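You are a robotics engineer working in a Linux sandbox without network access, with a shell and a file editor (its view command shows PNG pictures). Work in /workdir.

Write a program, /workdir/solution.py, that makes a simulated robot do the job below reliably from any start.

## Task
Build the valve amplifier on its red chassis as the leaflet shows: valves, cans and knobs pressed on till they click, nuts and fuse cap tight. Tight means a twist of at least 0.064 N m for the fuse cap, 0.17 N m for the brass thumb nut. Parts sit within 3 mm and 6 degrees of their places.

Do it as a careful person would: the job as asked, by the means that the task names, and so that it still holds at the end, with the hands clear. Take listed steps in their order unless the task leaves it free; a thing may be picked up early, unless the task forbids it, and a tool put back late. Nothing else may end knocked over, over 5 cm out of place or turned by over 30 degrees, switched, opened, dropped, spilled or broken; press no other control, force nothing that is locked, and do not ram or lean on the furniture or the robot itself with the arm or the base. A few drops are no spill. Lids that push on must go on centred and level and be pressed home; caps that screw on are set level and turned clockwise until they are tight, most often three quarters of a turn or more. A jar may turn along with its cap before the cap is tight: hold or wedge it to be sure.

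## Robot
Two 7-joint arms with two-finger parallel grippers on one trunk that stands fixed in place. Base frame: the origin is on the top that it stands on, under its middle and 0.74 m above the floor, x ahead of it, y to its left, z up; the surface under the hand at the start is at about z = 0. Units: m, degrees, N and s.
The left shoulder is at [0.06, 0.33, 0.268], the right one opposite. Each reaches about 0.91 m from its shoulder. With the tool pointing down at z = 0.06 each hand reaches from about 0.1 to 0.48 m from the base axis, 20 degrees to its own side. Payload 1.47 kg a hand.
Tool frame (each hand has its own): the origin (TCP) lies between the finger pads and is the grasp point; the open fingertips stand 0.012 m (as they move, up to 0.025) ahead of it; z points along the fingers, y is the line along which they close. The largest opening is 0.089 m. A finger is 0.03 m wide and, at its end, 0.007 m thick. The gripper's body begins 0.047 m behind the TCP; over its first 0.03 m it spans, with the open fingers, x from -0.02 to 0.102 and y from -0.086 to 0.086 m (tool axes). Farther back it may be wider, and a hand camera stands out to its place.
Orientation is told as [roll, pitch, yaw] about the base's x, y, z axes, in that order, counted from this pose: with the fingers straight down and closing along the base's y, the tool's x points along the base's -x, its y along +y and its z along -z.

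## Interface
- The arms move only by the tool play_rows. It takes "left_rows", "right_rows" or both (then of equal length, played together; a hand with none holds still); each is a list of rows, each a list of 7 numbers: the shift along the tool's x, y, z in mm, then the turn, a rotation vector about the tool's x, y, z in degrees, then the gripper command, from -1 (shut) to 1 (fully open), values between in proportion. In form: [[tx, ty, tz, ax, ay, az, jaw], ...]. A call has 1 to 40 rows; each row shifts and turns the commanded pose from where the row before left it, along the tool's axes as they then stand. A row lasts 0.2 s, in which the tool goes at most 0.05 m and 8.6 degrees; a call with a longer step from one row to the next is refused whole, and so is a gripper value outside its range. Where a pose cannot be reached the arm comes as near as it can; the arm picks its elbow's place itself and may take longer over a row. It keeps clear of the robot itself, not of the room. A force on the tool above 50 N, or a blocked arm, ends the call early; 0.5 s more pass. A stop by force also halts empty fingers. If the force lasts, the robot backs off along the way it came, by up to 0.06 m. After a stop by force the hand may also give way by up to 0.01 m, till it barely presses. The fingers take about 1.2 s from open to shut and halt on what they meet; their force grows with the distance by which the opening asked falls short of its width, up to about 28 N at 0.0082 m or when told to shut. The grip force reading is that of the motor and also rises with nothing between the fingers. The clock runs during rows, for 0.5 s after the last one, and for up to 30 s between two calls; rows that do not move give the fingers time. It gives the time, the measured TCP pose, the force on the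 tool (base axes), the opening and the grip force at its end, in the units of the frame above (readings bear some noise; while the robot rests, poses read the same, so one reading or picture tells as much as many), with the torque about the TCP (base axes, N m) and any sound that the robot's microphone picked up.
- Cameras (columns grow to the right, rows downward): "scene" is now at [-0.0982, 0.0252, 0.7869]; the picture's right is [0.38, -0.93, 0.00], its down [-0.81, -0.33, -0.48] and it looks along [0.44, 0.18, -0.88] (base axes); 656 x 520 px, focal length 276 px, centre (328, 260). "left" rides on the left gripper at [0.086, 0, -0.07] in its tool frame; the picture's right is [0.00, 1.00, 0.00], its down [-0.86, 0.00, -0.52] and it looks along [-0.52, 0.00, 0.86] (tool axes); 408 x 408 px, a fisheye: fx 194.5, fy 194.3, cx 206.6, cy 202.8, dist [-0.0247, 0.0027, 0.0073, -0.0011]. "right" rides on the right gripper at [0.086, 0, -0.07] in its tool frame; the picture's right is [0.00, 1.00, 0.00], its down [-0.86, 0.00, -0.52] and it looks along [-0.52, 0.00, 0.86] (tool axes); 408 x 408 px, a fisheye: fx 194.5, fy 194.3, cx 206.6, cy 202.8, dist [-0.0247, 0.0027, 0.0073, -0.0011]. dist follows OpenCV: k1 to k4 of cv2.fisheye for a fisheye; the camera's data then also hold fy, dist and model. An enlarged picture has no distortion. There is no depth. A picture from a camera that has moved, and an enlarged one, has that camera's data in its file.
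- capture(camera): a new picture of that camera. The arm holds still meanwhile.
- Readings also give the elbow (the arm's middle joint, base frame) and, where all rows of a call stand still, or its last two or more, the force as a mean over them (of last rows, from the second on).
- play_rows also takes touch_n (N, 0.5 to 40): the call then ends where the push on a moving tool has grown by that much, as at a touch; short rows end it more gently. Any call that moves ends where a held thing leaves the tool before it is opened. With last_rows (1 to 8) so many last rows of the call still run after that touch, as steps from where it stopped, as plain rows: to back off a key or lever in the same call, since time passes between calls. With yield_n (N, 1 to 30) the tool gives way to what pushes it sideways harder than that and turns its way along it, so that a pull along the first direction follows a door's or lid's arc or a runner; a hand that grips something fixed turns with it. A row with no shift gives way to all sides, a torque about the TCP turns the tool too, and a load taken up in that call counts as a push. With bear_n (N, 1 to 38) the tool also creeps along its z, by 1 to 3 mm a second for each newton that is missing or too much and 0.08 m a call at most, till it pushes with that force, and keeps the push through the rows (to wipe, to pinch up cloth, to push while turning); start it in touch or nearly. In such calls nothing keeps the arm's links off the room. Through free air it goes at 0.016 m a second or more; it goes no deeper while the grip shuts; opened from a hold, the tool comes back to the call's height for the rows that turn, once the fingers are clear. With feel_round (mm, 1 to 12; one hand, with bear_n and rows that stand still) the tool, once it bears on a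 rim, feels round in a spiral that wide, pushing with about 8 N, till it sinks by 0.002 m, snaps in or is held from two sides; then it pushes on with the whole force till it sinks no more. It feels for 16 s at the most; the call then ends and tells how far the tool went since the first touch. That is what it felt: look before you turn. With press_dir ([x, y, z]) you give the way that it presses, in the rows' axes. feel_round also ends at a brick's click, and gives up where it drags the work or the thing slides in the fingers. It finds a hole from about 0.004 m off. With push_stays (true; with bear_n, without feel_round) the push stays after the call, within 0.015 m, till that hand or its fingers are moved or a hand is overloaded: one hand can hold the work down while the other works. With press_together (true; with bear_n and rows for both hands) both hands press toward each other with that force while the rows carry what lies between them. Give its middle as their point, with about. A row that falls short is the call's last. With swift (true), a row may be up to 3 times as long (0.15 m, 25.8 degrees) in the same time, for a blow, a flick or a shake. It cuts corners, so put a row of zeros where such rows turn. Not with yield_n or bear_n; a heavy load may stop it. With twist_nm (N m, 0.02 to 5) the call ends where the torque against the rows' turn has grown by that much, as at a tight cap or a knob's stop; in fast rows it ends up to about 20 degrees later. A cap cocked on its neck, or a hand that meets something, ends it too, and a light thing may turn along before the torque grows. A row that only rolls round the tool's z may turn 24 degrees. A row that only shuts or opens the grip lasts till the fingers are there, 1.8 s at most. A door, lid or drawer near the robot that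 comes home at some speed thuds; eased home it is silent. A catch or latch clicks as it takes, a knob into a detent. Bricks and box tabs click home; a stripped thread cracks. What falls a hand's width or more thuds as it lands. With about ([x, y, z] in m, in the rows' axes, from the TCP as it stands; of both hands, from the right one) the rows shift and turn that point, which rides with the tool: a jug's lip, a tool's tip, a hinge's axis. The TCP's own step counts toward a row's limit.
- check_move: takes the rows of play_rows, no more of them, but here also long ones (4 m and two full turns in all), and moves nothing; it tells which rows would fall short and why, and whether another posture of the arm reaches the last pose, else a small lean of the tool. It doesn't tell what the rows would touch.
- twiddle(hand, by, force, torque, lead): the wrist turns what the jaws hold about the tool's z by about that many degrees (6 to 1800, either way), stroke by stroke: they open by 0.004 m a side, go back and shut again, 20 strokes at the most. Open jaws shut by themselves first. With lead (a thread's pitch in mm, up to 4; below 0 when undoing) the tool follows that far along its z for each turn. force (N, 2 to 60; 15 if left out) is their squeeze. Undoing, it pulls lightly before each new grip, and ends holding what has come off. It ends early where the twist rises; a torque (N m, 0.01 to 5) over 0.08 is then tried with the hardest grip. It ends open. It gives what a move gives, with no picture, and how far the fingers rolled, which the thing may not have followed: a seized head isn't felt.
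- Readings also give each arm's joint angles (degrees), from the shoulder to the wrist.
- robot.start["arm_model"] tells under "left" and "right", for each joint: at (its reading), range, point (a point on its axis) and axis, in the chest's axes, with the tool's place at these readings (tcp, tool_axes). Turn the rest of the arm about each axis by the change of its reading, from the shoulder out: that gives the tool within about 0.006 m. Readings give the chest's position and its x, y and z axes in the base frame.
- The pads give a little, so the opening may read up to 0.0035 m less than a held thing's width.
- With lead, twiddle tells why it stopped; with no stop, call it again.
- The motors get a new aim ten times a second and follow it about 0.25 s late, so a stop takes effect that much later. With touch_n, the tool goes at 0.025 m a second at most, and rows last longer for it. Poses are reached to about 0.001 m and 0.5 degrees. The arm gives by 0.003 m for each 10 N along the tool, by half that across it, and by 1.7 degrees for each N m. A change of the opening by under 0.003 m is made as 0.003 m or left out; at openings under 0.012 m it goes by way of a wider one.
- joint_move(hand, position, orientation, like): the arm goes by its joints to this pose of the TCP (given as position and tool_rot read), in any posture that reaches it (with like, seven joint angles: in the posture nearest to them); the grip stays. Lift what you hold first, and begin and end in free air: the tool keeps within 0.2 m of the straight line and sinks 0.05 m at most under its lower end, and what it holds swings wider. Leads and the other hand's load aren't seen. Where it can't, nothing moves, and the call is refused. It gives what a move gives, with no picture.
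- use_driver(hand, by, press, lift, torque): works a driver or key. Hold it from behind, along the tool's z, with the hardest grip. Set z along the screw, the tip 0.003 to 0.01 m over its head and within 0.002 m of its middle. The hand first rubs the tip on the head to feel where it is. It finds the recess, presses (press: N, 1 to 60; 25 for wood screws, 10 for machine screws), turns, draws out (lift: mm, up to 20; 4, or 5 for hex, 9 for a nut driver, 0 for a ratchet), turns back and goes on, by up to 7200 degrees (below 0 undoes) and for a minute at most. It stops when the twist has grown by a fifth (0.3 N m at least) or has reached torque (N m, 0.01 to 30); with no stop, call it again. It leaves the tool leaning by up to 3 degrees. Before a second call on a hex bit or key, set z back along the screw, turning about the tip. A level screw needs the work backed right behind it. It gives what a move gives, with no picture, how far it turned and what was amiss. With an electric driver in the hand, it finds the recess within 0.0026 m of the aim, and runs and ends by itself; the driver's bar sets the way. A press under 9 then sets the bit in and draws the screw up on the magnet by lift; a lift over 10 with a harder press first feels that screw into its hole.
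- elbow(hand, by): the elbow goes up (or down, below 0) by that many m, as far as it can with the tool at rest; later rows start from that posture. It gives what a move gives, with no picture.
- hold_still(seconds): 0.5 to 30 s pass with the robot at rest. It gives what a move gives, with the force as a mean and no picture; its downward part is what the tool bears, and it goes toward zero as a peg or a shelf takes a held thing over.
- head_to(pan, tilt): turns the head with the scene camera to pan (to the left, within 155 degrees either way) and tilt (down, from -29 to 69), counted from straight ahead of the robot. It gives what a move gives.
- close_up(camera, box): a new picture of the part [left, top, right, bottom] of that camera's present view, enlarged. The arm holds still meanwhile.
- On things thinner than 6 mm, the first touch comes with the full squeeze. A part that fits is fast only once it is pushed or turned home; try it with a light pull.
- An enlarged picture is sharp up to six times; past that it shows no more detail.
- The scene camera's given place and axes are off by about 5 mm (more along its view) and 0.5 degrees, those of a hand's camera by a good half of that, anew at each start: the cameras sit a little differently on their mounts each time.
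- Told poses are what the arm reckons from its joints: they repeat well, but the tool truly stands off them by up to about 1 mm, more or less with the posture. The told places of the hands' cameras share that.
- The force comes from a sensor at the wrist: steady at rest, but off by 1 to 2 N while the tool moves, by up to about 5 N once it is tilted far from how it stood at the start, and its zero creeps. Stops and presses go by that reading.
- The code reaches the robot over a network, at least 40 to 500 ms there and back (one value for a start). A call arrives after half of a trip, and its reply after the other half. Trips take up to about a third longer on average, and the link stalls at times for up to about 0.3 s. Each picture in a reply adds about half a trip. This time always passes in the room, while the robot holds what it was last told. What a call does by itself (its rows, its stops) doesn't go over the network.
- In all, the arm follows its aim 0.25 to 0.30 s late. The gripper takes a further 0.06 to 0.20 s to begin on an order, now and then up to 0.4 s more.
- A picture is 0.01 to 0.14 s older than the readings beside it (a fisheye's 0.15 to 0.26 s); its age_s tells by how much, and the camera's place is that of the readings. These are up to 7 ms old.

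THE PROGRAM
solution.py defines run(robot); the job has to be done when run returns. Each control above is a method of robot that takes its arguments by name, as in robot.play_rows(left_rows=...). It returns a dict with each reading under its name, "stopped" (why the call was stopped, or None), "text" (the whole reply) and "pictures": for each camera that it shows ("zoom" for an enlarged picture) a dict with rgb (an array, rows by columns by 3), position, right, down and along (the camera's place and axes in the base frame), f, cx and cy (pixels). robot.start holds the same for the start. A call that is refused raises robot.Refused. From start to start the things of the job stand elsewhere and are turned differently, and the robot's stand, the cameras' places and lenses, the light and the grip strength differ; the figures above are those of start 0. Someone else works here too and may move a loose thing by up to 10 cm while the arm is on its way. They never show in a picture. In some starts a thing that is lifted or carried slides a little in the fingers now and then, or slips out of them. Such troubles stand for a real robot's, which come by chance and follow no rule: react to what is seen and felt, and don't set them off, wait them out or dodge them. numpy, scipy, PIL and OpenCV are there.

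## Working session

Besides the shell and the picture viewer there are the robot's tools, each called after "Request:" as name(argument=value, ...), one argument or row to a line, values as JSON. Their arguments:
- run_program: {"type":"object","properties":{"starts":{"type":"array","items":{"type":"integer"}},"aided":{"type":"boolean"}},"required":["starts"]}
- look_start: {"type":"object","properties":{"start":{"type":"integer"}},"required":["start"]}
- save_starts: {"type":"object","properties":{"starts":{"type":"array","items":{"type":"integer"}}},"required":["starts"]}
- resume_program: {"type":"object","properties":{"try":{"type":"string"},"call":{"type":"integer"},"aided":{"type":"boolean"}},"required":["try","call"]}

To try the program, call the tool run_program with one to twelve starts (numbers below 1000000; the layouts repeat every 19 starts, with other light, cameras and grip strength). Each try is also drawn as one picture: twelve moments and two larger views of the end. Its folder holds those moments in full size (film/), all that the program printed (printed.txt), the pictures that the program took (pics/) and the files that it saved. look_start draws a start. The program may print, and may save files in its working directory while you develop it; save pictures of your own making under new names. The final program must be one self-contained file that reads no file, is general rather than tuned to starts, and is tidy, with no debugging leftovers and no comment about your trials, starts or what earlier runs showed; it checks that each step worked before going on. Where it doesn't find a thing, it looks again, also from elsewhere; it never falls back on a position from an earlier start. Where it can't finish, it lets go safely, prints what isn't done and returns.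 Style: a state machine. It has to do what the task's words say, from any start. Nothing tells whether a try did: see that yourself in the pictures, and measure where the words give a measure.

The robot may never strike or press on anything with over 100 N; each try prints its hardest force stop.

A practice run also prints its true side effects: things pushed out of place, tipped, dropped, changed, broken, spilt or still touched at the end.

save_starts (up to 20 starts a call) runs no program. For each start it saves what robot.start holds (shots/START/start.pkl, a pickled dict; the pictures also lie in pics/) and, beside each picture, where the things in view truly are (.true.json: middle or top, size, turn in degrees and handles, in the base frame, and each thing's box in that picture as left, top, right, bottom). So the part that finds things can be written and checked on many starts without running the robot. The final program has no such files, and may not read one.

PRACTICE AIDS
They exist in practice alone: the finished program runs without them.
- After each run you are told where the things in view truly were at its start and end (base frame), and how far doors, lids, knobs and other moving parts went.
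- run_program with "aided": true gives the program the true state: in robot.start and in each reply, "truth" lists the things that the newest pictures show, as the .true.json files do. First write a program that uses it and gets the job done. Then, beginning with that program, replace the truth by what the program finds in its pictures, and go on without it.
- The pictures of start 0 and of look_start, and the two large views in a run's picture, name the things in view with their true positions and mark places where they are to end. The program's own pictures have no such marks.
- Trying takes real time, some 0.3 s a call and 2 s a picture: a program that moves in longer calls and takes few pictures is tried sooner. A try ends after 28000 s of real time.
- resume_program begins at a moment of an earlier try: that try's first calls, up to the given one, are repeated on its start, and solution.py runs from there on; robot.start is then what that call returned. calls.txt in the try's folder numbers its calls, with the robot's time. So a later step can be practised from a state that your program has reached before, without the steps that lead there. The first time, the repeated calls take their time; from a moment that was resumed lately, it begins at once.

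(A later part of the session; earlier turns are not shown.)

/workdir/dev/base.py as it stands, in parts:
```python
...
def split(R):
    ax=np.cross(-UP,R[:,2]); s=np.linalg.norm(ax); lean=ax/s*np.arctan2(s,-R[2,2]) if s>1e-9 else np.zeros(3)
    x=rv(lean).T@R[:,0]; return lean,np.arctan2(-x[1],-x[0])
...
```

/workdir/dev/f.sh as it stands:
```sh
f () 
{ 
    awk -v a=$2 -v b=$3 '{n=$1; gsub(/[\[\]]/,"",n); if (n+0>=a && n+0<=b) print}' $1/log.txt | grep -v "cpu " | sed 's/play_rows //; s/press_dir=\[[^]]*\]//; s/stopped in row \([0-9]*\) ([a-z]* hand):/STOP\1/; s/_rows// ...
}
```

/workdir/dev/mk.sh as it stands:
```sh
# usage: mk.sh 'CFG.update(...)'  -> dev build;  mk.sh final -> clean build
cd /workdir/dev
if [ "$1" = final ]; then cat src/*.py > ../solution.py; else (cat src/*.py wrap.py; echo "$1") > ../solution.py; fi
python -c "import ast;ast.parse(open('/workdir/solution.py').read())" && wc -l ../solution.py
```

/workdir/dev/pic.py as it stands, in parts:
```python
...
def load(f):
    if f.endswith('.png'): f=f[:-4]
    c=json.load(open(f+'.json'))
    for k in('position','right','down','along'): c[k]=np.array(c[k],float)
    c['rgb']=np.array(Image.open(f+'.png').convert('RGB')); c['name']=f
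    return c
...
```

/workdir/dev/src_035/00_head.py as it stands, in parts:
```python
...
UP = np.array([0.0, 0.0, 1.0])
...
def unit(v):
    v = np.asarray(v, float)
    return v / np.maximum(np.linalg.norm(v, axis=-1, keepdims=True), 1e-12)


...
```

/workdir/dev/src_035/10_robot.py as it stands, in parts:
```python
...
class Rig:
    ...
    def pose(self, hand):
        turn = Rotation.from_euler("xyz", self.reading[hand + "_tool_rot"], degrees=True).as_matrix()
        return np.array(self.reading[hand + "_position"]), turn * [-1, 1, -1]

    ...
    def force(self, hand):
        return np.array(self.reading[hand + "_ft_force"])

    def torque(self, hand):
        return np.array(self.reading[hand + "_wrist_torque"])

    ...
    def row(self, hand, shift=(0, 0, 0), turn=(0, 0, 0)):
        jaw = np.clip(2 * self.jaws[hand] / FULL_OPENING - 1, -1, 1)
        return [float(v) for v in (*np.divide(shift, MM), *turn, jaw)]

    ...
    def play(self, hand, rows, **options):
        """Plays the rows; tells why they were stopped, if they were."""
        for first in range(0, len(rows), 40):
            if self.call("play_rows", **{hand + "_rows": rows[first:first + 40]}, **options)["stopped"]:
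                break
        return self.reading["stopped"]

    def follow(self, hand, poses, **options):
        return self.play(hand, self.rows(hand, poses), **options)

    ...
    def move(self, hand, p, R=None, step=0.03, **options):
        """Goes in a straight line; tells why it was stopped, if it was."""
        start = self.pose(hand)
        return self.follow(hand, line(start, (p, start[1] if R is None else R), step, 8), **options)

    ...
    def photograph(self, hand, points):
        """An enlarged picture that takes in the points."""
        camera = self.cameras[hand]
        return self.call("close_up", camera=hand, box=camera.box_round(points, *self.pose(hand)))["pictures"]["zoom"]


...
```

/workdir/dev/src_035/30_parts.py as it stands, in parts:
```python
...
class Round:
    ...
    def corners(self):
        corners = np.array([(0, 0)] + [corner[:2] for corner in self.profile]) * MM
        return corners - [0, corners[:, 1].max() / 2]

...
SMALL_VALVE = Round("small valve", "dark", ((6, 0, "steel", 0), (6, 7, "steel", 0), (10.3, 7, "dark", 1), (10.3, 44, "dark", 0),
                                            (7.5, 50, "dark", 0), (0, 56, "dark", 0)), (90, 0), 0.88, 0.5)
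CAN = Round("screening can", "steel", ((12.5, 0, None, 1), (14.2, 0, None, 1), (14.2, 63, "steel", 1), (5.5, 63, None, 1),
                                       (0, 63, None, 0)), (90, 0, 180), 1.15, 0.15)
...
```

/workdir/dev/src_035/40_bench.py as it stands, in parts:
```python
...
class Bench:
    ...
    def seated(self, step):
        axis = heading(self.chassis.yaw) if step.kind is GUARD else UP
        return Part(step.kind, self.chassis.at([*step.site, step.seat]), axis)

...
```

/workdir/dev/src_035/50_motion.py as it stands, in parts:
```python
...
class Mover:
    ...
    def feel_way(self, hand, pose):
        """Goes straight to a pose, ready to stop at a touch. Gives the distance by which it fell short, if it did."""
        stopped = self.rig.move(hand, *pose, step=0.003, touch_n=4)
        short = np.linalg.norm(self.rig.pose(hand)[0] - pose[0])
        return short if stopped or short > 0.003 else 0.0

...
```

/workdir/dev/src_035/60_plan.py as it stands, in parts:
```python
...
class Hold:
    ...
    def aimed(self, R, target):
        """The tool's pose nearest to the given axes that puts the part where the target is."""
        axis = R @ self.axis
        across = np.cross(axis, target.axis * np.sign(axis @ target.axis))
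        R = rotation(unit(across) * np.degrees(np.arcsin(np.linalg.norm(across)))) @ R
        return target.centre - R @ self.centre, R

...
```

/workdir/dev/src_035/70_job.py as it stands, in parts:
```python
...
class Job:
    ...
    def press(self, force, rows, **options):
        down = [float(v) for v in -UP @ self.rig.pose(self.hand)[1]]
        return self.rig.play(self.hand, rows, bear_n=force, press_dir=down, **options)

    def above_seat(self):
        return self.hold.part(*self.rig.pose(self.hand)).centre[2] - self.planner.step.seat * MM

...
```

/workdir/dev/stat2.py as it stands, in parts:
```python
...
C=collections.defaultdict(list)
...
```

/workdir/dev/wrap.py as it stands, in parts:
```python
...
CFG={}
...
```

```bash
cd /workdir/runs; cat > ../dev/stat3.py <<'E'
import re,sys,glob,pickle,collections,numpy as np
class U(pickle.Unpickler):
    def find_class(s,m,n):
        try: return super().find_class(m,n)
        except Exception: return type(n,(),{})
Z=collections.Counter()
for d in sorted(sum([glob.glob(f'/workdir/runs/{r}_*') for r in sys.argv[1:]],[])):
    try: R=U(open(d+'/rec.pkl','rb')).load()
    except Exception as e: continue
    H=collections.defaultdict(list)
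    for r in R:
        for t in r['truth']:
            if 'small valve' in t['name'] and .07<t['centre'][2]<.085 and t['tilt']<10:
                k=next((k for k in H if np.hypot(k[0]-t['centre'][0],k[1]-t['centre'][1])<.012),tuple(t['centre'][:2]))
                v=(round(t['centre'][2]*1e3),t['tilt'])
                if not H[k] or H[k][-1][1]!=v: H[k].append((r['n'],v))
    for k,h in H.items():
        Z[h[0][1][0],h[-1][1][0]]+=1
        if h[-1][1][0]>76 or h[-1][1][0]!=h[0][1][0]: print(d[-12:],h[:5])
    del R
print(Z)
E
python ../dev/stat3.py 028 030 035 036
```

```text
028_start133 [(148, (75, 0)), (232, (75, 3)), (253, (76, 3)), (466, (76, 2))]
028_start135 [(213, (75, 3)), (298, (76, 1))]
030_start129 [(207, (75, 0)), (277, (76, 0))]
030_start139 [(191, (75, 0)), (265, (76, 3)), (717, (76, 2))]
035_start127 [(158, (75, 1)), (218, (77, 3))]
035_start129 [(159, (75, 0)), (214, (76, 3))]
036_start304 [(174, (75, 0)), (264, (76, 1))]
036_start305 [(227, (75, 0)), (297, (76, 2)), (687, (76, 1))]
036_start307 [(247, (75, 0)), (318, (76, 0))]
036_start308 [(222, (75, 2)), (290, (77, 3)), (305, (78, 3)), (599, (78, 2))]
036_start311 [(209, (75, 1)), (282, (76, 2)), (729, (76, 1))]
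036_start316 [(194, (75, 0)), (267, (76, 2)), (512, (76, 1))]
Counter({(75, 75): 52, (75, 76): 10, (76, 76): 4, (75, 77): 1, (75, 78): 1})
```

```bash
cd /workdir/runs; cat >> ../dev/stat2.py <<'E'
import os
if os.environ.get('K'):
    print('#####')
    for x in sorted(C[os.environ['K']],key=lambda x:x[6][2]): print(x[0],x[1],x[2].split()[0],re.sub(r'\s+',' ',x[2].split('err')[-1]).replace('tilt ',''),'snap'*x[3],'sank'*x[4],x[5],x[6],x[7])
E
K=can python ../dev/stat2.py 030 035 036 | sed -n '/#####/,$p' | cut -c1-130
```

```text
#####
036:312 258 phi45[15,63]x-20 [ -2.6 -0.8 -10.7] 0/7  sank 6 [1.3, 2.8, -49.4] 116.6
036:312 281 phi45[12,59]x-15 [-1.5 -0.7 -0.5] 0/1 snap sank 8 [-0.3, -0.9, -17.7] 107.9
036:312 246 phi45[15,63]x-20 [-0. -0.8 0.2] 0/1  sank 22 [-11.4, -5.6, -16.0] 113.1
036:311 328 phi-0[6,43]x0 [ 0.9 -0.2 0.7] 0/1 snap sank 11 [-2.6, -0.7, -15.1] 103.6
036:306 300 phi-0[21,58]x1 [-0.7 1.3 0.4] 0/1 snap sank 9 [-1.2, 0.9, -14.8] 117.8
036:311 274 phi-0[6,43]x-0 [-1.2 1.2 0.6] 0/1 snap sank 12 [-4.1, 1.1, -13.8] 103.9
030:129 305 phi0[7,44]x-0 [ 0.7 0.1 -0.1] 0/1 snap sank 10 [-2.1, 0.0, -13.6] 104.0
035:127 209 phi0[6,43]x-0 [-1.1 -0.2 1.4] 0/0  sank 15 [4.1, -5.4, -12.8] 104.6
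030:131 276 phi0[17,54]x-1 [0.4 0.1 1.2] 0/0 snap sank 9 [0.1, -1.5, -12.3] 115.4
030:132 250 phi0[17,54]x-0 [ 0.3 -0. 1.3] 0/0 snap sank 10 [1.5, -1.2, -12.1] 116.9
030:127 312 phi-0[7,44]x0 [-0.4 0.2 0.4] 0/0 snap sank 10 [-2.8, -0.2, -11.7] 105.7
036:305 292 phi0[10,48]x-0 [-1.7 1.1 -2.7] 0/4 snap sank 22 [-0.8, 0.7, -11.3] 107.7
036:304 257 phi0[17,54]x-0 [ 0.8 -1.3 -2. ] 0/0 snap sank 18 [3.7, 0.7, -11.1] 114.9
036:308 298 phi2[-4,34]x-1 [1.1 0.1 0. ] 2/2   21 [-0.9, -3.0, -10.9] 95.3
030:139 257 phi-0[2,39]x0 [ 0.7 1.7 -0.2] 0/0 snap sank 22 [0.9, 3.0, -10.8] 102.6
036:307 313 phi0[-5,32]x0 [-0.7 0.5 0.6] 1/2 snap sank 16 [-1.3, -1.7, -10.8] 96.1
030:124 266 phi0[11,48]x-0 [ 0.4 -0.2 0.1] 0/0 snap sank 9 [1.6, 1.2, -10.7] 111.1
030:139 294 phi0[8,45]x-0 [0.1 0.6 0.6] 0/0 snap sank 9 [1.8, 2.1, -10.7] 108.4
036:305 255 phi-0[21,58]x-0 [-0.2 0.4 0.7] 0/1 snap sank 11 [-0.5, 1.9, -10.5] 121.6
035:129 206 phi0[6,44]x-0 [-1.9 0.6 -3.2] 0/1 snap sank 15 [-3.5, -0.2, -10.4] 103.1
030:129 270 phi-0[17,54]x0 [-0.6 0.7 -0.8] 0/1 snap sank 12 [-3.6, -0.4, -10.3] 116.8
036:317 439 phi0[8,45]x-0 [-0.2 -0.1 -1.8] 0/1 snap sank 12 [-0.9, -1.3, -10.3] 107.2
030:137 238 phi0[2,39]x-0 [ 0.1 -1.6 0.4] 0/0 snap sank 9 [1.5, -0.6, -10.1] 102.5
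030:128 254 phi0[6,43]x0 [ 0.4 -0.8 1.8] 0/1 snap sank 10 [-1.4, 2.8, -9.6] 108.5
030:127 276 phi0[12,49]x0 [-1.2 0.3 -0. ] 0/0 snap sank 10 [-2.5, -1.9, -9.5] 112.9
030:126 303 phi0[16,54]x0 [-1.6 1.2 -1. ] 0/1 snap sank 8 [0.0, 0.8, -9.4] 117.0
030:131 240 phi0[1,38]x-1 [0.4 0.1 0.6] 0/0 snap sank 10 [-1.9, -0.9, -9.4] 103.0
030:126 264 phi0[7,44]x-0 [-0.2 -0.8 0.5] 0/0 snap sank 9 [1.2, -0.3, -9.3] 108.5
030:132 286 phi0[6,43]x0 [ 0.9 -0.1 1.8] 0/0 snap sank 9 [0.7, -1.6, -9.3] 108.5
030:130 246 phi-0[11,48]x0 [-0.4 0.1 0. ] 0/0 snap sank 8 [1.3, -0.3, -9.2] 113.1
035:137 216 phi-0[7,44]x-0 [ 1.1 -0.6 0.4] 0/0 snap sank 9 [1.5, -0.9, -9.2] 107.9
036:306 264 phi-0[6,43]x-0 [-0.2 0. 0. ] 0/0 snap sank 10 [-2.7, 1.1, -9.2] 107.7
036:315 233 phi-0[2,39]x1 [-0.3 -0.5 -0. ] 0/1 snap sank 10 [-1.1, 1.1, -9.2] 103.2
036:316 298 phi0[16,53]x1 [ 0.7 -0.3 -0.2] 0/0 snap sank 7 [-0.6, 1.2, -9.2] 117.6
036:317 474 phi0[11,48]x0 [ 0.2 -0.2 0. ] 0/1 snap sank 10 [-3.7, 1.0, -9.2] 112.5
036:308 250 phi0[7,44]x-1 [-0.1 0.2 0.1] 0/0 snap sank 9 [1.0, -1.5, -9.1] 108.8
036:313 256 phi0[5,42]x0 [0.1 0.1 0.8] 0/1 snap sank 10 [-1.2, 1.3, -9.1] 107.1
036:316 259 phi0[6,43]x0 [0.4 0.2 0.6] 0/0 snap sank 10 [-0.6, 3.5, -9.1] 107.7
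030:124 301 phi0[7,44]x-1 [0.3 0.4 1. ] 0/0 snap sank 8 [0.2, 1.5, -9.0] 109.5
030:138 245 phi0[1,38]x-1 [ 0.9 0.5 -0.1] 0/0 snap sank 6 [0.3, 1.2, -9.0] 102.9
030:136 293 phi1[-1,36]x1 [-0.1 -0.8 -1.9] 0/1 snap sank 6 [0.2, 1.1, -8.9] 98.2
030:136 258 phi-1[15,53]x-0 [-0.6 -0.3 -1.5] 1/1 snap sank 7 [-0.5, 1.7, -8.8] 115.4
036:304 280 phi30[8,55]x-11 [ 0.1 -0.3 -0.4] 0/1   22 [0.2, 3.2, -2.2] 112.7
030:130 281 phi0[7,45]x-0 [0.1 0.4 0.1] 0/0 snap sank 17 [-0.3, 0.0, -1.9] 108.4
030:138 321 phi0[17,54]x-0 [-0.1 -0.4 -1.5] 0/0 snap sank 13 [-1.0, 0.2, -1.8] 116.3
036:307 275 phi4[4,44]x-1 [-0.8 -0.9 0.8] 4/3 snap sank 15 [-0.4, -0.1, -1.6] 108.9
036:308 286 phi0[5,42]x-1 [ 0. -0. 0.1] 0/0   20 [-1.2, 1.3, -1.5] 114.0
036:315 270 phi0[-3,34]x-1 [ 0.4 -0.4 -1.2] 0/1 snap sank 20 [-0.4, 0.1, -1.5] 97.9
030:128 290 phi-1[8,46]x0 [ 0.2 0.1 -0.5] 0/1   21 [-1.7, 2.5, -1.2] 108.9
030:137 273 phi0[6,43]x0 [ 1. -0.9 0.6] 0/0   21 [2.2, 0.1, -0.6] 109.2
036:313 294 phi-0[7,44]x0 [-0.2 0.2 -0.1] 0/1   21 [-0.4, 1.6, -0.4] 110.6
```

```bash
cd /workdir/dev; cat > exp1.py <<'E'
CFG.update(bad=3,tmax=600,steps=[3,5],rec=0)
_chm=Job.clicks_home
def _z(self):
    self.rig.photograph(self.hand,corners(self.bench.seated(self.planner.step).centre,0.03))
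    c=self.bench.seated(self.planner.step).centre
    t=min([t for t in DEV.truth if 'small' in t['name']] or [None],key=lambda t:t and np.linalg.norm(t['centre']-c)); return t and (t['centre'][2],t['tilt'])
def _chm2(self):
    r=_chm(self); rig,h=self.rig,self.hand
    if r and self.planner.step.kind is SMALL_VALVE and CFG.get('pull',1):
        self.press(2,[rig.row(h)]*4); z0=rig.pose(h)[0][2]
        for n in (2,4,6,9):
            o=''
            for k in range(n):
                rig.play(h,[rig.row(h,0.001*UP@rig.pose(h)[1])]+[rig.row(h)]*2); o+=f' {(rig.pose(h)[0][2]-z0)*1e3:.1f}:{rig.force(h)[2]:.1f}'
            z=_z(self); rig.clicked=False; self.press(25,[rig.row(h)]*6); c=rig.clicked; self.press(2,[rig.row(h)]*4)
            print('pull',o,z,'click again' if c else '',_z(self))
    return r
Job.clicks_home=_chm2
_pr=Job.press
def _press(self,force,rows,**o):
    rig,h,step=self.rig,self.hand,self.planner.step
    if step.kind is CAN and 'feel_round' in o:
        aim,R=self.hold.aimed(rig.pose(h)[1],self.bench.seated(step)); a0=aim.copy()
        self.mover.feel_way(h,(aim+0.014*UP,R))
        for k in range(10):
            rig.follow(h,[(aim+0.014*UP,R)]*5); F0,T0=rig.force(h),rig.torque(h)
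            rig.move(h,aim+0.002*UP,R,step=0.002,touch_n=5)
            rig.play(h,[rig.row(h)]*4)
            if self.above_seat()<0.006: print('in after',k,f'{self.above_seat()*1e3:.1f}'); break
            F,T=rig.force(h)-F0,rig.torque(h)-T0
            part=self.hold.part(*rig.pose(h)); foot=part.centre-part.axis*part.kind.length/2-rig.pose(h)[0]
            M=T-np.cross(foot,F); c=np.array([-M[1],M[0],0])/max(F[2],1)
            print(k,'at',(rig.pose(h)[0]-a0)*1e3,'aim',(aim-a0)[:2]*1e3,'F',F,'c',c[:2]*1e3)
            aim=aim+0.0007*unit(c)
        return _pr(self,30,[rig.row(h)]*5)
    return _pr(self,force,rows,**o)
Job.press=_press
E
bash mk.sh "$(cat exp1.py)"
```

```text
2450 ../solution.py
```

Request:
run_program(
  starts=[305,308,311,316],
  aided=true,
)

```text
start 305: the program ran to its end; ended at 457 s after 286 calls; force stops 1, the hardest at 54 N; side effects: none; picture: runs/037_start305/film.png
truly, at the start (base frame, m): amplifier chassis middle [0.285, 0.213, 0.077], turned -90.0 degrees; valve guard middle [0.376, -0.081, 0.02], turned -89.0 degrees; small valve middle [0.261, 0.489, 0.019], turned -59.0 degrees; screening can middle [0.301, 0.608, 0.021], turned -31.0 degrees; power valve middle [0.305, -0.002, 0.053], turned -89.0 degrees; small valve middle [0.202, 0.594, 0.019], turned -161.0 degrees; screening can middle [0.271, 0.399, 0.023], turned -6.0 degrees; power valve middle [0.316, -0.053, 0.024], turned -103.0 degrees; rectifier valve middle [0.249, -0.186, 0.024], turned -58.0 degrees; cream knob middle [0.319, 0.545, 0.019], turned -112.0 degrees; cream knob middle [0.381, 0.403, 0.019], turned -112.0 degrees; cream knob middle [0.399, 0.542, 0.019], turned -44.0 degrees; fuse cap middle [0.231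, -0.058, 0.025], turned -89.0 degrees; brass thumb nut middle [0.206, -0.113, 0.016], turned 166.0 degrees; brass thumb nut middle [0.196, -0.172, 0.016], turned -21.0 degrees; amplifier leaflet middle [0.563, 0.175, 0.133], turned -80.0 degrees
truly, at the end (base frame, m): amplifier chassis middle [0.285, 0.214, 0.077], turned -90.0 degrees; valve guard middle [0.376, -0.081, 0.02], turned -89.0 degrees; small valve middle [0.104, 0.427, 0.011], turned 48.0 degrees; screening can middle [0.301, 0.608, 0.021], turned -31.0 degrees; power valve middle [0.305, -0.002, 0.053], turned -89.0 degrees; small valve middle [0.202, 0.594, 0.019], turned -161.0 degrees; screening can middle [0.28, 0.296, 0.077], turned 122.0 degrees; power valve middle [0.316, -0.053, 0.024], turned -103.0 degrees; rectifier valve middle [0.249, -0.186, 0.024], turned -58.0 degrees; cream knob middle [0.319, 0.545, 0.019], turned -111.0 degrees; cream knob middle [0.381, 0.403, 0.019], turned -112.0 degrees; cream knob middle [0.399, 0.542, 0.019], turned -44.0 degrees; fuse cap middle [0.231, -0.058, 0.025], turned -89.0 degrees; brass thumb nut middle [0.206, -0.113, 0.016], turned 166.0 degrees; brass thumb nut middle [0.196, -0.172, 0.016], turned -21.0 degrees; blue patch lead middle [0.468, 0.593, 0.011]
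pull  0.0:0.5 0.0:-1.5 (0.076, 8)  (0.077, 14)
pull  -0.1:1.8 -0.1:1.9 -0.1:0.5 0.1:-0.5 (0.077, 12)  (0.076, 12)
pull  -0.3:1.0 -0.3:-0.4 -0.2:-1.5 0.0:-2.5 0.0:-2.7 0.1:-3.8 (0.077, 9)  (0.076, 11)
pull  -0.7:1.3 -0.7:0.0 -0.7:-0.8 -0.7:-2.4 -0.2:-3.1 0.2:-4.1 0.3:-5.3 0.4:-5.2 0.4:-6.4 (0.077, 7)  (0.076, 11)
in after 0 1.9
first can: the part did not go home
0 at [-4.5  1.4 15.4] aim [0. 0.] F [ 7.   2.8 -3.6] c [-486.2 -325.9]
1 at [-3.8  0.8 13.2] aim [-0.6 -0.4] F [ 3.4  2.3 -1.8] c [-255.1 -218. ]
2 at [-3.1 -1.7 12.4] aim [-1.1 -0.8] F [-0.5 -0.4 -0.4] c [ 59.1 -38.8]
3 at [-2.9 -1.5 12.1] aim [-0.5 -1.2] F [6.3 2.3 2. ] c [-275.4  -35. ]
4 at [-3.4 -1.5 12.4] aim [-1.2 -1.3] F [-0.8 -0.5  0.3] c [72.4 19. ]
5 at [-3.1 -0.8 11.5] aim [-0.5 -1.1] F [6.7 3.6 1.6] c [-351.5 -163.8]
6 at [-2.7 -2.1 13.6] aim [-1.2 -1.4] F [-2.  -1.2  1.1] c [205.6 148.3]
7 at [-3.  -1.1 13.1] aim [-0.6 -1. ] F [6.1 4.  0.1] c [-515.6 -321.9]
8 at [-3.  -1.3 12.6] aim [-1.2 -1.4] F [-0.7  0.8  0.6] c [ 54.8 -82.7]
9 at [-3.  -1.5 12.5] aim [-0.8 -2. ] F [5.3 1.3 0.6] c [-443.5 -131.5]
first can: the part did not go home
in after 0 2.3
first can: the part did not go home
0 at [ 1.1 -0.3  8.6] aim [0. 0.] F [-0.2  0.   0.5] c [64.6 -0.1]
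1 at [ 0.6 -0.   8.7] aim [ 0.7 -0. ] F [ 0.3 -0.1  0.3] c [-42.   27.4]
in after 2 2.3
first can t=453 Xfit@163 Xfit@209 Xfit@229 put_down
The amplifier is built.
end t=457 calls=286 real=1219 cpu=45

start 308: the program ran to its end; ended at 270 s after 197 calls; force stops 0; side effects: none; picture: runs/037_start308/film.png
truly, at the start (base frame, m): amplifier chassis middle [0.291, 0.204, 0.077], turned 176.0 degrees; fuse middle [0.23, 0.01, 0.025], turned -90.0 degrees; valve guard middle [0.375, -0.07, 0.02], turned -90.0 degrees; small valve middle [0.223, 0.531, 0.02], turned 174.0 degrees; screening can middle [0.387, 0.393, 0.023], turned -106.0 degrees; power valve middle [0.306, 0.043, 0.025], turned -97.0 degrees; small valve middle [0.285, 0.452, 0.02], turned 81.0 degrees; screening can middle [0.402, 0.472, 0.023], turned -169.0 degrees; power valve middle [0.305, -0.07, 0.053], turned -90.0 degrees; rectifier valve middle [0.242, -0.103, 0.024], turned 158.0 degrees; cream knob middle [0.379, 0.617, 0.011], turned 10.0 degrees; cream knob middle [0.269, 0.399, 0.019], turned 108.0 degrees; cream knob middle [0.194, 0.434, 0.019], turned 99.0 degrees; fuse cap middle [0.256, -0.196, 0.02], turned 42.0 degrees; brass thumb nut middle [0.181, -0.182, 0.009], turned 7.0 degrees; brass thumb nut middle [0.233, -0.058, 0.016], turned -55.0 degrees
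truly, at the end (base frame, m): amplifier chassis middle [0.291, 0.204, 0.077], turned 176.0 degrees; fuse middle [0.23, 0.01, 0.025], turned -90.0 degrees; valve guard middle [0.375, -0.07, 0.02], turned -90.0 degrees; small valve middle [0.373, 0.204, 0.075], turned 91.0 degrees; screening can middle [0.373, 0.204, 0.077], turned 28.0 degrees; power valve middle [0.306, 0.043, 0.025], turned -97.0 degrees; small valve middle [0.225, 0.464, 0.02], turned -101.0 degrees; screening can middle [0.402, 0.472, 0.023], turned -169.0 degrees; power valve middle [0.305, -0.07, 0.053], turned -90.0 degrees; rectifier valve middle [0.242, -0.103, 0.024], turned 158.0 degrees; cream knob middle [0.379, 0.617, 0.011], turned 10.0 degrees; cream knob middle [0.269, 0.399, 0.019], turned 108.0 degrees; cream knob middle [0.194, 0.434, 0.019], turned 99.0 degrees; fuse cap middle [0.256, -0.196, 0.02], turned 42.0 degrees; brass thumb nut middle [0.181, -0.182, 0.009], turned 7.0 degrees; brass thumb nut middle [0.233, -0.058, 0.016], turned -55.0 degrees
first small valve: the fingers did not close on the part as they should
pull  0.0:2.1 0.0:0.1 (0.075, 3)  (0.075, 1)
pull  -0.6:0.5 -0.6:-1.2 -0.5:-2.6 -0.5:-3.6 (0.075, 2)  (0.075, 1)
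pull  -1.0:0.2 -0.9:-1.3 -0.9:-2.3 -0.9:-3.6 -0.8:-5.0 -1.1:-6.4 (0.075, 3)  (0.075, 1)
pull  -1.3:0.7 -1.3:-0.9 -1.2:-2.2 -1.2:-3.4 -1.2:-4.8 -1.1:-6.1 -0.9:-6.9 0.0:-7.2 0.9:-7.5 (0.077, 4)  (0.075, 1)
first small valve t=172 Xpick@60
0 at [-0.   0.5 11.2] aim [0. 0.] F [-0.5  0.2  0. ] c [ 1.3 67.5]
1 at [ 0.5  0.5 11.3] aim [0.  0.7] F [-0.2  0.1  0.6] c [ 42.8 -56.1]
2 at [ 0.3 -0.2 11.4] aim [0.4 0.1] F [-0.2  0.   0.3] c [ 52.6 -10.1]
3 at [ 1.3  0.4 11.4] aim [1.1 0. ] F [-0.1 -0.5  0.6] c [16.6 71.5]
4 at [ 1.4  0.1 11.1] aim [1.3 0.7] F [-0.1 -0.1  0.3] c [26.3 16.2]
5 at [ 2.5  0.9 10.9] aim [1.9 1.1] F [-0.4  0.1  0. ] c [  45.  -126.3]
6 at [ 1.7  1.2 11.3] aim [2.1 0.4] F [ 0.1 -0.2  0.8] c [-6.1 12.4]
in after 7 3.5
The amplifier is built.
end t=270 calls=197 real=721 cpu=40

start 311: the program ran to its end; ended at 321 s after 194 calls; force stops 0; side effects: none; picture: runs/037_start311/film.png
truly, at the start (base frame, m): amplifier chassis middle [0.306, 0.222, 0.077], turned 5.0 degrees; fuse middle [0.237, 0.011, 0.025], turned -91.0 degrees; valve guard middle [0.381, -0.07, 0.02], turned -91.0 degrees; small valve middle [0.27, 0.432, 0.019], turned 162.0 degrees; screening can middle [0.301, 0.588, 0.023], turned 137.0 degrees; power valve middle [0.255, -0.172, 0.024], turned 10.0 degrees; small valve middle [0.383, 0.343, 0.011], turned 141.0 degrees; screening can middle [0.393, 0.593, 0.023], turned 124.0 degrees; power valve middle [0.329, -0.042, 0.024], turned 38.0 degrees; rectifier valve middle [0.271, -0.106, 0.024], turned -122.0 degrees; cream knob middle [0.139, 0.45, 0.01], turned -123.0 degrees; cream knob middle [0.357, 0.463, 0.019], turned -89.0 degrees; cream knob middle [0.394, 0.526, 0.019], turned 63.0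 degrees; fuse cap middle [0.219, -0.075, 0.021], turned -34.0 degrees; brass thumb nut middle [0.318, -0.199, 0.016], turned 135.0 degrees; brass thumb nut middle [0.322, 0.075, 0.011], turned 174.0 degrees
truly, at the end (base frame, m): amplifier chassis middle [0.306, 0.222, 0.077], turned 5.0 degrees; fuse middle [0.237, 0.011, 0.025], turned -91.0 degrees; valve guard middle [0.381, -0.07, 0.02], turned -91.0 degrees; small valve middle [0.27, 0.432, 0.019], turned 162.0 degrees; screening can middle [0.225, 0.21, 0.077], turned -92.0 degrees; power valve middle [0.255, -0.172, 0.024], turned 10.0 degrees; small valve middle [0.226, 0.209, 0.076], turned -138.0 degrees; screening can middle [0.393, 0.593, 0.023], turned 124.0 degrees; power valve middle [0.329, -0.042, 0.024], turned 38.0 degrees; rectifier valve middle [0.271, -0.106, 0.024], turned -122.0 degrees; cream knob middle [0.139, 0.45, 0.01], turned -123.0 degrees; cream knob middle [0.357, 0.463, 0.019], turned -89.0 degrees; cream knob middle [0.394, 0.526, 0.019], turned 63.0 degrees; fuse cap middle [0.219, -0.075, 0.021], turned -34.0 degrees; brass thumb nut middle [0.318, -0.199, 0.016], turned 135.0 degrees; brass thumb nut middle [0.322, 0.075, 0.011], turned 174.0 degrees
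pull  0.0:0.3 0.0:0.0 (0.075, 1)  (0.076, 7)
pull  0.3:1.4 0.3:0.0 0.5:0.0 0.6:-0.1 (0.076, 5)  (0.076, 6)
pull  -0.2:0.3 0.0:0.0 0.0:-0.2 0.2:-0.1 0.4:0.0 0.5:-1.0 (0.076, 2)  (0.076, 4)
pull  -0.6:0.2 -0.5:0.0 -0.5:-0.3 -0.4:-0.3 0.1:-1.0 0.2:-1.0 1.2:-1.0 5.6:0.9 6.7:2.6 (0.083, 1) click again (0.076, 5)
first small valve t=223 put_down
0 at [ 1.4 -0.7  8. ] aim [0. 0.] F [ 2.8 -0.8 -0.3] c [27.2 19.5]
1 at [0.4 0.5 9.6] aim [0.6 0.4] F [0.  0.  0.2] c [  9.9 -40. ]
2 at [ 0.7 -0.1  9.1] aim [ 0.7 -0.3] F [0.1 0.  0.2] c [-6.2 40. ]
3 at [1.2 0.5 9.2] aim [0.6 0.4] F [0.  0.2 0.1] c [ 20.  -42.4]
4 at [1.1 0.7 9.2] aim [ 0.9 -0.2] F [ 0.1 -0.1  0.2] c [  3.7 -13.8]
in after 5 2.6
The amplifier is built.
end t=321 calls=194 real=799 cpu=42

start 316: the program ran to its end; ended at 413 s after 276 calls; force stops 1, the hardest at 53 N; side effects: none; picture: runs/037_start316/film.png
truly, at the start (base frame, m): amplifier chassis middle [0.275, 0.225, 0.077], turned -90.0 degrees; fuse middle [0.23, 0.01, 0.025], turned -90.0 degrees; valve guard middle [0.375, -0.07, 0.02], turned -90.0 degrees; small valve middle [0.346, 0.47, 0.02], turned -36.0 degrees; screening can middle [0.361, 0.392, 0.023], turned -177.0 degrees; power valve middle [0.31, 0.048, 0.024], turned -128.0 degrees; small valve middle [0.246, 0.422, 0.02], turned 46.0 degrees; screening can middle [0.278, 0.596, 0.023], turned 35.0 degrees; power valve middle [0.282, -0.103, 0.025], turned -107.0 degrees; rectifier valve middle [0.1, -0.044, 0.015], turned -10.0 degrees; cream knob middle [0.393, 0.583, 0.019], turned -1.0 degrees; cream knob middle [0.196, 0.587, 0.019], turned -77.0 degrees; cream knob middle [0.294, 0.541, 0.019], turned 147.0 degrees; fuse cap middle [0.23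, -0.045, 0.025], turned -90.0 degrees; brass thumb nut middle [0.254, -0.2, 0.016], turned 58.0 degrees; brass thumb nut middle [0.223, -0.129, 0.016], turned 3.0 degrees
truly, at the end (base frame, m): amplifier chassis middle [0.274, 0.224, 0.077], turned -90.0 degrees; fuse middle [0.23, 0.01, 0.025], turned -90.0 degrees; valve guard middle [0.375, -0.07, 0.02], turned -90.0 degrees; small valve middle [0.346, 0.47, 0.02], turned -36.0 degrees; screening can middle [0.361, 0.392, 0.023], turned -177.0 degrees; power valve middle [0.31, 0.048, 0.024], turned -128.0 degrees; small valve middle [0.269, 0.305, 0.077], turned -92.0 degrees; screening can middle [0.269, 0.306, 0.077], turned 160.0 degrees; power valve middle [0.282, -0.103, 0.025], turned -107.0 degrees; rectifier valve middle [0.1, -0.044, 0.015], turned -10.0 degrees; cream knob middle [0.393, 0.583, 0.019], turned -1.0 degrees; cream knob middle [0.196, 0.587, 0.019], turned -77.0 degrees; cream knob middle [0.294, 0.541, 0.019], turned 147.0 degrees; fuse cap middle [0.23, -0.045, 0.025], turned -90.0 degrees; brass thumb nut middle [0.254, -0.2, 0.016], turned 58.0 degrees; brass thumb nut middle [0.223, -0.129, 0.016], turned 3.0 degrees
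pull  0.1:-2.6 0.6:-6.1 (0.076, 1)  (0.075, 1)
pull  0.1:1.4 0.2:-2.9 0.7:-6.0 1.6:-6.0 (0.077, 1)  (0.075, 1)
pull  0.0:1.3 0.1:-2.9 0.7:-6.1 1.7:-6.0 2.7:-6.1 4.7:1.4 (0.08, 2)  (0.075, 0)
pull  -0.2:1.8 0.1:-3.0 1.0:-6.0 2.0:-5.9 2.9:-5.9 5.8:3.3 6.2:2.2 7.5:1.4 8.4:0.8 (0.083, 1) click again (0.075, 0)
0 at [-0.4  0.3  9.2] aim [0. 0.] F [ 0.1  0.1 -0.4] c [73.8 44. ]
1 at [0.6 0.2 8.9] aim [0.6 0.4] F [ 0.4 -0.2  0.2] c [-95.2 -37.5]
2 at [ 0.3 -0.1  8.9] aim [-0.   0.1] F [-0.5 -1.2  0.2] c [ 21.5 -64.5]
3 at [0.1 0.  9.2] aim [ 0.2 -0.6] F [-0.9 -0.6  1.4] c [-9.4 -9. ]
4 at [-0.1 -1.5  9.2] aim [-0.3 -1. ] F [-0.5  0.6  0.4] c [ 31.6 -88.2]
5 at [ 0.1 -1.2  9.3] aim [-0.1 -1.7] F [0.2 0.5 0.9] c [-22.4 -91.9]
6 at [-0.1 -2.5  9.4] aim [-0.3 -2.4] F [0.2 0.3 0.4] c [-22.6 -49.1]
7 at [-0.2 -2.9  9.4] aim [-0.6 -3. ] F [-0.2  0.2  0.4] c [82.7 17.2]
8 at [-0.1 -3.2  9.3] aim [ 0.1 -2.9] F [-0.6 -1.1  2. ] c [-16.   -5.6]
9 at [-0.4 -3.5  9. ] aim [-0.5 -3.1] F [ 0.5 -1.6  1.3] c [-63.   92.5]
first can: the part did not go home
in after 0 2.0
first can: the part did not go home
in after 0 2.5
first can: the part did not go home
0 at [0.5 0.1 7.6] aim [0. 0.] F [0.1 0.3 0. ] c [-27.3 -62. ]
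1 at [-0.4 -0.7  7.5] aim [-0.3 -0.6] F [-0.2  0.2  0.1] c [ 4.6 15.2]
2 at [-0.1  0.   7.5] aim [-0.1  0. ] F [ 0.1 -0.1  0.2] c [-7.4 17.2]
3 at [-0.4  0.7  7.4] aim [-0.4  0.7] F [0.  0.1 0.4] c [-20.2  -7.7]
4 at [-0.6 -0.1  7.4] aim [-1.   0.4] F [0.1 0.  0.6] c [-27.6  29.5]
5 at [-0.6  1.4  7.4] aim [-1.5  0.9] F [0.1 0.4 0.2] c [22.6 20.5]
in after 6 2.4
first can t=410 Xfit@174 Xfit@190 Xfit@206 put_down
The amplifier is built.
end t=413 calls=276 real=1184 cpu=43
```

```bash
cd /workdir/runs; cat > ../dev/stat4.py <<'E'
import re,sys,glob,pickle,collections,numpy as np
class U(pickle.Unpickler):
    def find_class(s,m,n):
        try: return super().find_class(m,n)
        except Exception: return type(n,(),{})
Z=collections.defaultdict(collections.Counter)
for d in sorted(sum([glob.glob(f'/workdir/runs/{r}_*') for r in sys.argv[1:]],[])):
    try: R=U(open(d+'/rec.pkl','rb')).load()
    except Exception as e: continue
    H=collections.defaultdict(list)
    for r in R:
        for t in r['truth']:
            n=t['name']
            top={'small valve':.08,'power valve':.093,'rectifier valve':.087,'screening can':.082,'cream knob':.063,'fuse cap':.072,'brass thumb nut':.152,'fuse':.066,'valve guard':.143}.get(n)
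            if top and top-.009<t['centre'][2]<top and t['tilt']<25:
                k=next((k for k in H if k[0]==n and np.hypot(k[1]-t['centre'][0],k[2]-t['centre'][1])<.012),(n,*t['centre'][:2]))
                v=(round(t['centre'][2]*1e3),t['tilt'])
                if not H[k] or H[k][-1][1]!=v: H[k].append((r['n'],v))
    for k,h in H.items():
        Z[k[0]][h[-1][1][1]]+=1
        if max(x[1][1] for x in h)>3: print(d[-12:],k[0],h[:2],h[-1])
    del R
for k,v in Z.items(): print(k,sorted(v.items()))
E
python ../dev/stat4.py 028 030 036
```

```text
028_start125 power valve [(124, (90, 14)), (139, (88, 1))] (466, (88, 0))
028_start126 small valve [(181, (76, 7)), (250, (76, 2))] (250, (76, 2))
028_start133 small valve [(200, (76, 4)), (253, (76, 2))] (736, (76, 1))
030_start126 small valve [(198, (76, 4)), (272, (76, 2))] (272, (76, 2))
036_start304 power valve [(116, (88, 4)), (174, (88, 3))] (840, (88, 1))
036_start306 power valve [(126, (89, 6)), (159, (89, 5))] (688, (89, 3))
036_start306 small valve [(233, (76, 7)), (305, (76, 1))] (305, (76, 1))
036_start307 power valve [(135, (89, 4)), (424, (89, 3))] (800, (88, 2))
036_start312 small valve [(193, (75, 0)), (250, (77, 5))] (526, (75, 1))
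rectifier valve [(0, 21), (1, 13), (2, 1)]
power valve [(0, 42), (1, 22), (2, 4), (3, 2)]
small valve [(0, 27), (1, 29), (2, 9)]
screening can [(0, 64)]
valve guard [(0, 31)]
brass thumb nut [(0, 60)]
fuse [(0, 30)]
fuse cap [(0, 30)]
cream knob [(0, 54)]
```

```bash
cd /workdir/runs; K=knob python ../dev/stat2.py 030 036 | sed -n '/#####/,$p' | python -c "
import sys,re,collections
D=collections.defaultdict(list)
for l in sys.stdin:
    m=re.match(r'(\S+) \d+ phi(-?\d+)\[(-?\d+),',l)
    if m: D[m[1]].append((int(m[2]),int(m[3]),round(58+25+int(m[3])-float(l.split()[-1])) if abs(int(m[2]))<5 else None))
for k,v in sorted(D.items()): print(k,v)"; . ../dev/f.sh; f 036_start317 150 160 250 | grep -v "close_up" | sed 's/ T\[[^]]*\]//'; f 036_start317 212 250 250 | grep -v "close_up" | sed 's/ T\[[^]]*\]//'
```

```text
030:124 [(0, -4, 9), (0, -8, 5), (0, 0, -1)]
030:127 [(-15, -7, None), (0, -7, 6), (0, -8, 4)]
030:128 [(-30, -6, None), (-45, -10, None), (-45, -8, None)]
030:129 [(0, -8, 5), (-15, -7, None), (0, -7, 6)]
030:130 [(0, -1, 12), (0, -7, 6), (0, -7, 6)]
030:131 [(-15, -6, None), (0, -8, 5), (0, -8, 4)]
030:132 [(0, -7, 6), (-15, -7, None), (0, -7, 6)]
030:136 [(-30, -7, None), (-45, -8, None), (-45, -9, None)]
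030:137 [(-15, -6, None), (45, -11, None), (-15, -6, None)]
030:138 [(-30, -9, None), (0, -8, 2), (-45, -9, None)]
030:139 [(0, -7, 5), (-45, -9, None), (0, -2, 1)]
036:304 [(0, -2, 11), (0, -3, 3), (0, -8, 4)]
036:305 [(0, -7, 4), (-45, -8, None), (0, -7, 1)]
036:306 [(0, -7, 6), (0, -8, 5), (0, -6, 2)]
036:307 [(-45, -8, None), (30, -7, None), (-45, -8, None)]
036:308 [(-15, -6, None), (-15, -7, None), (45, -12, None)]
036:311 [(0, 0, 12), (0, -6, 7), (0, -7, 6)]
036:312 [(0, -3, 8), (0, -7, 6), (-15, -6, None)]
036:313 [(30, -8, None), (-45, -9, None), (-45, -8, None)]
036:315 [(30, -7, None), (-45, -9, None), (-45, -8, None)]
036:316 [(-45, -8, None), (-30, -8, None), (0, -8, 2)]
036:317 [(-15, -6, None), (0, -8, 5), (0, -7, 5)]
150 244.0 check_move left=13  every row is in reach
151 248.6 left=13 swift=True  L [225.1,398.3,182.6] [0.0,-0.1,-9.9] F[0.5,-0.1,0.8] w39.3/0.1 q[-88,-96,43,165,45,107,93]
   [152] INSPECT small valve [221.9 313.3   9.8] -> [221.1 313.   11. ] [-0.98, -0.18, -0.04] s1.23 err[-1.9 -0.  -0. ] tilt 92/90
   [152] == PICK first small valve
153 248.6 check_move left=8  every row is in reach
154 256.4 left=8 swift=True  L [379.8,647.8,278.6] [0.1,-0.1,-135.2] F[0.4,-0.3,1.0] w39.3/0.1 q[-104,-9,55,114,8,72,-7]
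155 259.9 joint_move hand=left position=[0.38, 0.65, 0.28] orientation=[0.1, -0.1, -135.2] like=[25.0, -5.36, -70.03, 114.3, 0.0, 71.07, -0.01]  L [379.9,648.3,278.2] [0.1,0.0,-135.1] F[0.4,0.0,1.0] w39.3/0.0 q[19,-11,-60,114,-10,72,8
156 259.9 check_move right=26  every row is in reach
157 265.5 right=21 swift=True  R [217.2,321.1,52.9] [-2.3,0.2,100.7] F[0.2,-0.4,0.2] w63.9/0.1 q[53,58,40,70,-40,65,175]
158 268.4 right=10 touch_n=4  R [218.4,321.5,43.0] [-2.3,0.2,100.7] F[-0.1,-0.6,0.3] w63.9/0.0 q[53,59,40,70,-40,64,175]
   [158] SETBACK the fingers met something on their way to the part
   [158] == RECOVER first small valve
159 269.8 right=3  R [216.1,319.8,102.7] [-2.4,0.0,100.3] F[0.2,-0.5,-0.2] w63.9/0.1 q[53,54,41,69,-37,69,174]
   [159] == CHOOSE first small valve
   [159] == INSPECT first small valve
160 269.8 check_move right=19  every row is in reach
212 367.7 left=7 swift=True  L [377.2,648.3,280.8] [0.0,0.5,-135.1] F[0.6,-0.1,1.1] w30.4/0.0 q[-40,-6,-4,115,0,71,0]
213 370.0 joint_move hand=left position=[0.38, 0.65, 0.28] orientation=[0.0, 0.5, -135.1] like=[25.0, -5.36, -70.03, 114.3, 0.0, 71.07, -0.01]  L [377.5,648.2,280.3] [0.0,0.5,-135.0] F[0.3,0.4,0.6] w30.4/0.0 q[20,-13,-60,115,-12,7
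214 370.0 check_move right=26  every row is in reach
215 375.6 right=21 swift=True  R [221.4,322.8,51.2] [-1.0,0.0,99.6] F[0.5,-0.3,-0.1] w72.4/0.0 q[52,60,42,68,-40,66,175]
216 377.7 right=7 touch_n=4  R [221.2,322.7,37.6] [-1.1,0.0,99.7] F[0.3,-0.4,0.1] w72.4/0.1 q[52,61,41,68,-41,65,176] right hand out of reach, approached as far as the arm can: row 6 (row 6: the arm would meet the robot's body; shor
   [216] SETBACK the fingers met something on their way to the part
   [216] == RECOVER second small valve
217 379.1 right=2  R [220.0,321.4,98.2] [-1.1,-0.1,99.7] F[0.2,-0.5,0.4] w72.4/0.0 q[52,56,43,67,-38,70,174]
   [217] == CHOOSE second small valve
   [217] == INSPECT second small valve
218 379.1 check_move right=19  every row is in reach
219 384.5 right=19 swift=True  R [395.1,-453.6,279.7] [0.0,-0.2,159.9] F[0.2,-0.4,0.0] w72.4/0.0 q[-11,-24,-8,131,-3,72,3]
220 386.9 joint_move hand=left position=[0.38, 0.65, 0.28] orientation=[0.0, 0.5, -135.0] like=[-45.03, -5.36, 0.0, 114.3, 0.0, 71.07, -0.01]  L [377.4,647.8,280.1] [0.1,0.6,-135.1] F[0.4,0.1,1.0] w30.4/0.1 q[-44,-6,-1,115,0,70,0]
221 386.9 check_move left=7  every row is in reach
222 389.6 left=7 swift=True  L [257.3,340.5,183.5] [0.0,0.1,-155.0] F[0.5,0.5,0.9] w30.4/0.1 q[-21,-63,16,167,15,75,7]
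224 389.6 check_move left=9  every row is in reach
225 393.4 left=9 swift=True  L [223.9,390.7,183.1] [-0.2,0.0,-14.8] F[0.7,0.1,1.1] w30.4/0.1 q[-53,-75,27,169,26,85,117]
   [226] INSPECT small valve [222.4 313.5  10.5] -> [222.3 313.4  10.7] [-0.99, -0.16, -0.02] s1.22 err[-0.7  0.4 -0.3] tilt 91/90
   [226] == PICK second small valve
227 393.4 check_move left=8  every row is in reach
228 401.9 left=8 swift=True  L [378.7,648.7,279.8] [0.0,0.0,-135.2] F[0.3,0.1,0.7] w30.4/0.1 q[-43,-5,-2,114,0,71,0]
229 404.3 joint_move hand=left position=[0.38, 0.65, 0.28] orientation=[0.0, 0.0, -135.2] like=[25.0, -5.36, -70.03, 114.3, 0.0, 71.07, -0.01]  L [378.6,648.5,279.7] [0.2,0.1,-135.1] F[0.4,0.3,0.7] w30.4/0.2 q[19,-11,-60,114,-10,72,
230 404.3 check_move right=26  right hand would fall short: row 22, 23 (row 22: the arm would meet the robot's body; short by 0.005 m and 0.0 degrees; another posture of the arm reaches the last pose)
231 404.3 check_move right=26  right hand would fall short: row 22, 23 (row 22: the arm would meet the robot's body; short by 0.008 m and 0.0 degrees; another posture of the arm reaches the last pose)
232 404.3 check_move right=26  right hand would fall short: row 22, 23 (row 22: the arm would meet the robot's body; short by 0.005 m and 0.0 degrees; another posture of the arm reaches the last pose)
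233 404.3 check_move right=26  right hand would fall short: row 22, 23 (row 22: the arm would meet the robot's body; short by 0.009 m and 0.0 degrees; another posture of the arm reaches the last pose)
   [233] == CLEAR_WAY second small valve
   [233] SETBACK the fingers cannot get at the small valve
   [233] == RECOVER second small valve
   [233] == CHOOSE second small valve
   [233] == INSPECT second small valve
234 408.8 joint_move hand=left position=[0.38, 0.65, 0.28] orientation=[0.2, 0.1, -135.1] like=[-45.03, -5.36, 0.0, 114.3, 0.0, 71.07, -0.01]  L [378.9,648.5,279.6] [0.3,0.0,-135.1] F[0.4,0.3,1.0] w30.4/0.0 q[-44,-5,-1,114,0,71,0]
235 408.8 check_move left=7  every row is in reach
236 411.5 left=7 swift=True  L [257.1,340.7,182.3] [-0.2,0.2,-154.9] F[0.5,0.1,1.2] w30.4/0.0 q[-21,-63,16,168,15,74,8]
238 411.5 check_move left=9  every row is in reach
239 415.4 left=9 swift=True  L [223.7,391.4,183.0] [-0.1,0.0,-15.0] F[0.5,0.1,0.9] w30.4/0.1 q[-53,-75,26,169,26,85,117]
   [240] INSPECT small valve [222.3 313.4  10.7] -> [222.4 313.4  10.4] [-0.99, -0.16, 0.0] s1.21 err[-0.6  0.4 -0.6] tilt 90/90
   [240] == PICK second small valve
241 415.4 check_move left=8  every row is in reach
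242 423.8 left=8 swift=True  L [379.2,648.6,279.6] [-0.1,-0.4,-135.1] F[0.6,0.4,0.8] w30.4/0.0 q[-42,-5,-3,114,0,72,0]
243 426.2 joint_move hand=left position=[0.38, 0.65, 0.28] orientation=[-0.1, -0.4, -135.1] like=[25.0, -5.36, -70.03, 114.3, 0.0, 71.07, -0.01]  L [379.5,648.7,279.8] [0.0,-0.3,-135.0] F[0.4,0.5,0.9] w30.4/0.1 q[19,-10,-60,114,-9,
244 426.2 check_move right=26  every row is in reach
245 431.9 right=21 swift=True  R [224.1,323.2,50.5] [0.3,-0.1,98.9] F[0.1,-0.3,0.2] w72.4/0.1 q[51,60,42,67,-39,66,175]
246 434.3 right=7 touch_n=4  R [222.1,322.0,33.1] [0.3,-0.1,98.9] F[0.1,-0.5,0.2] w72.4/0.0 q[52,62,42,68,-40,65,175]
247 436.5 right=1  R [222.3,323.1,36.7] [0.3,-0.1,99.2] F[0.4,0.0,4.2] w51.2/26.5 q[52,61,42,67,-40,65,175]
248 437.7 right=2  R [221.3,321.9,80.7] [0.4,0.1,99.3] F[0.0,-0.5,0.3] w24.5/1.1 q[52,58,42,66,-37,69,174] STOP2 the held thing left the tool
   [248] SETBACK the part has slipped
   [248] == RECOVER second small valve
249 439.2 right=3  R [222.1,321.9,141.1] [0.3,0.0,99.3] F[0.3,-0.5,0.3] w0.0/16.9 q[53,54,43,62,-34,76,172]
   [249] == PUT_DOWN second small valve
250 439.2 check_move right=15  every row is in reach
```

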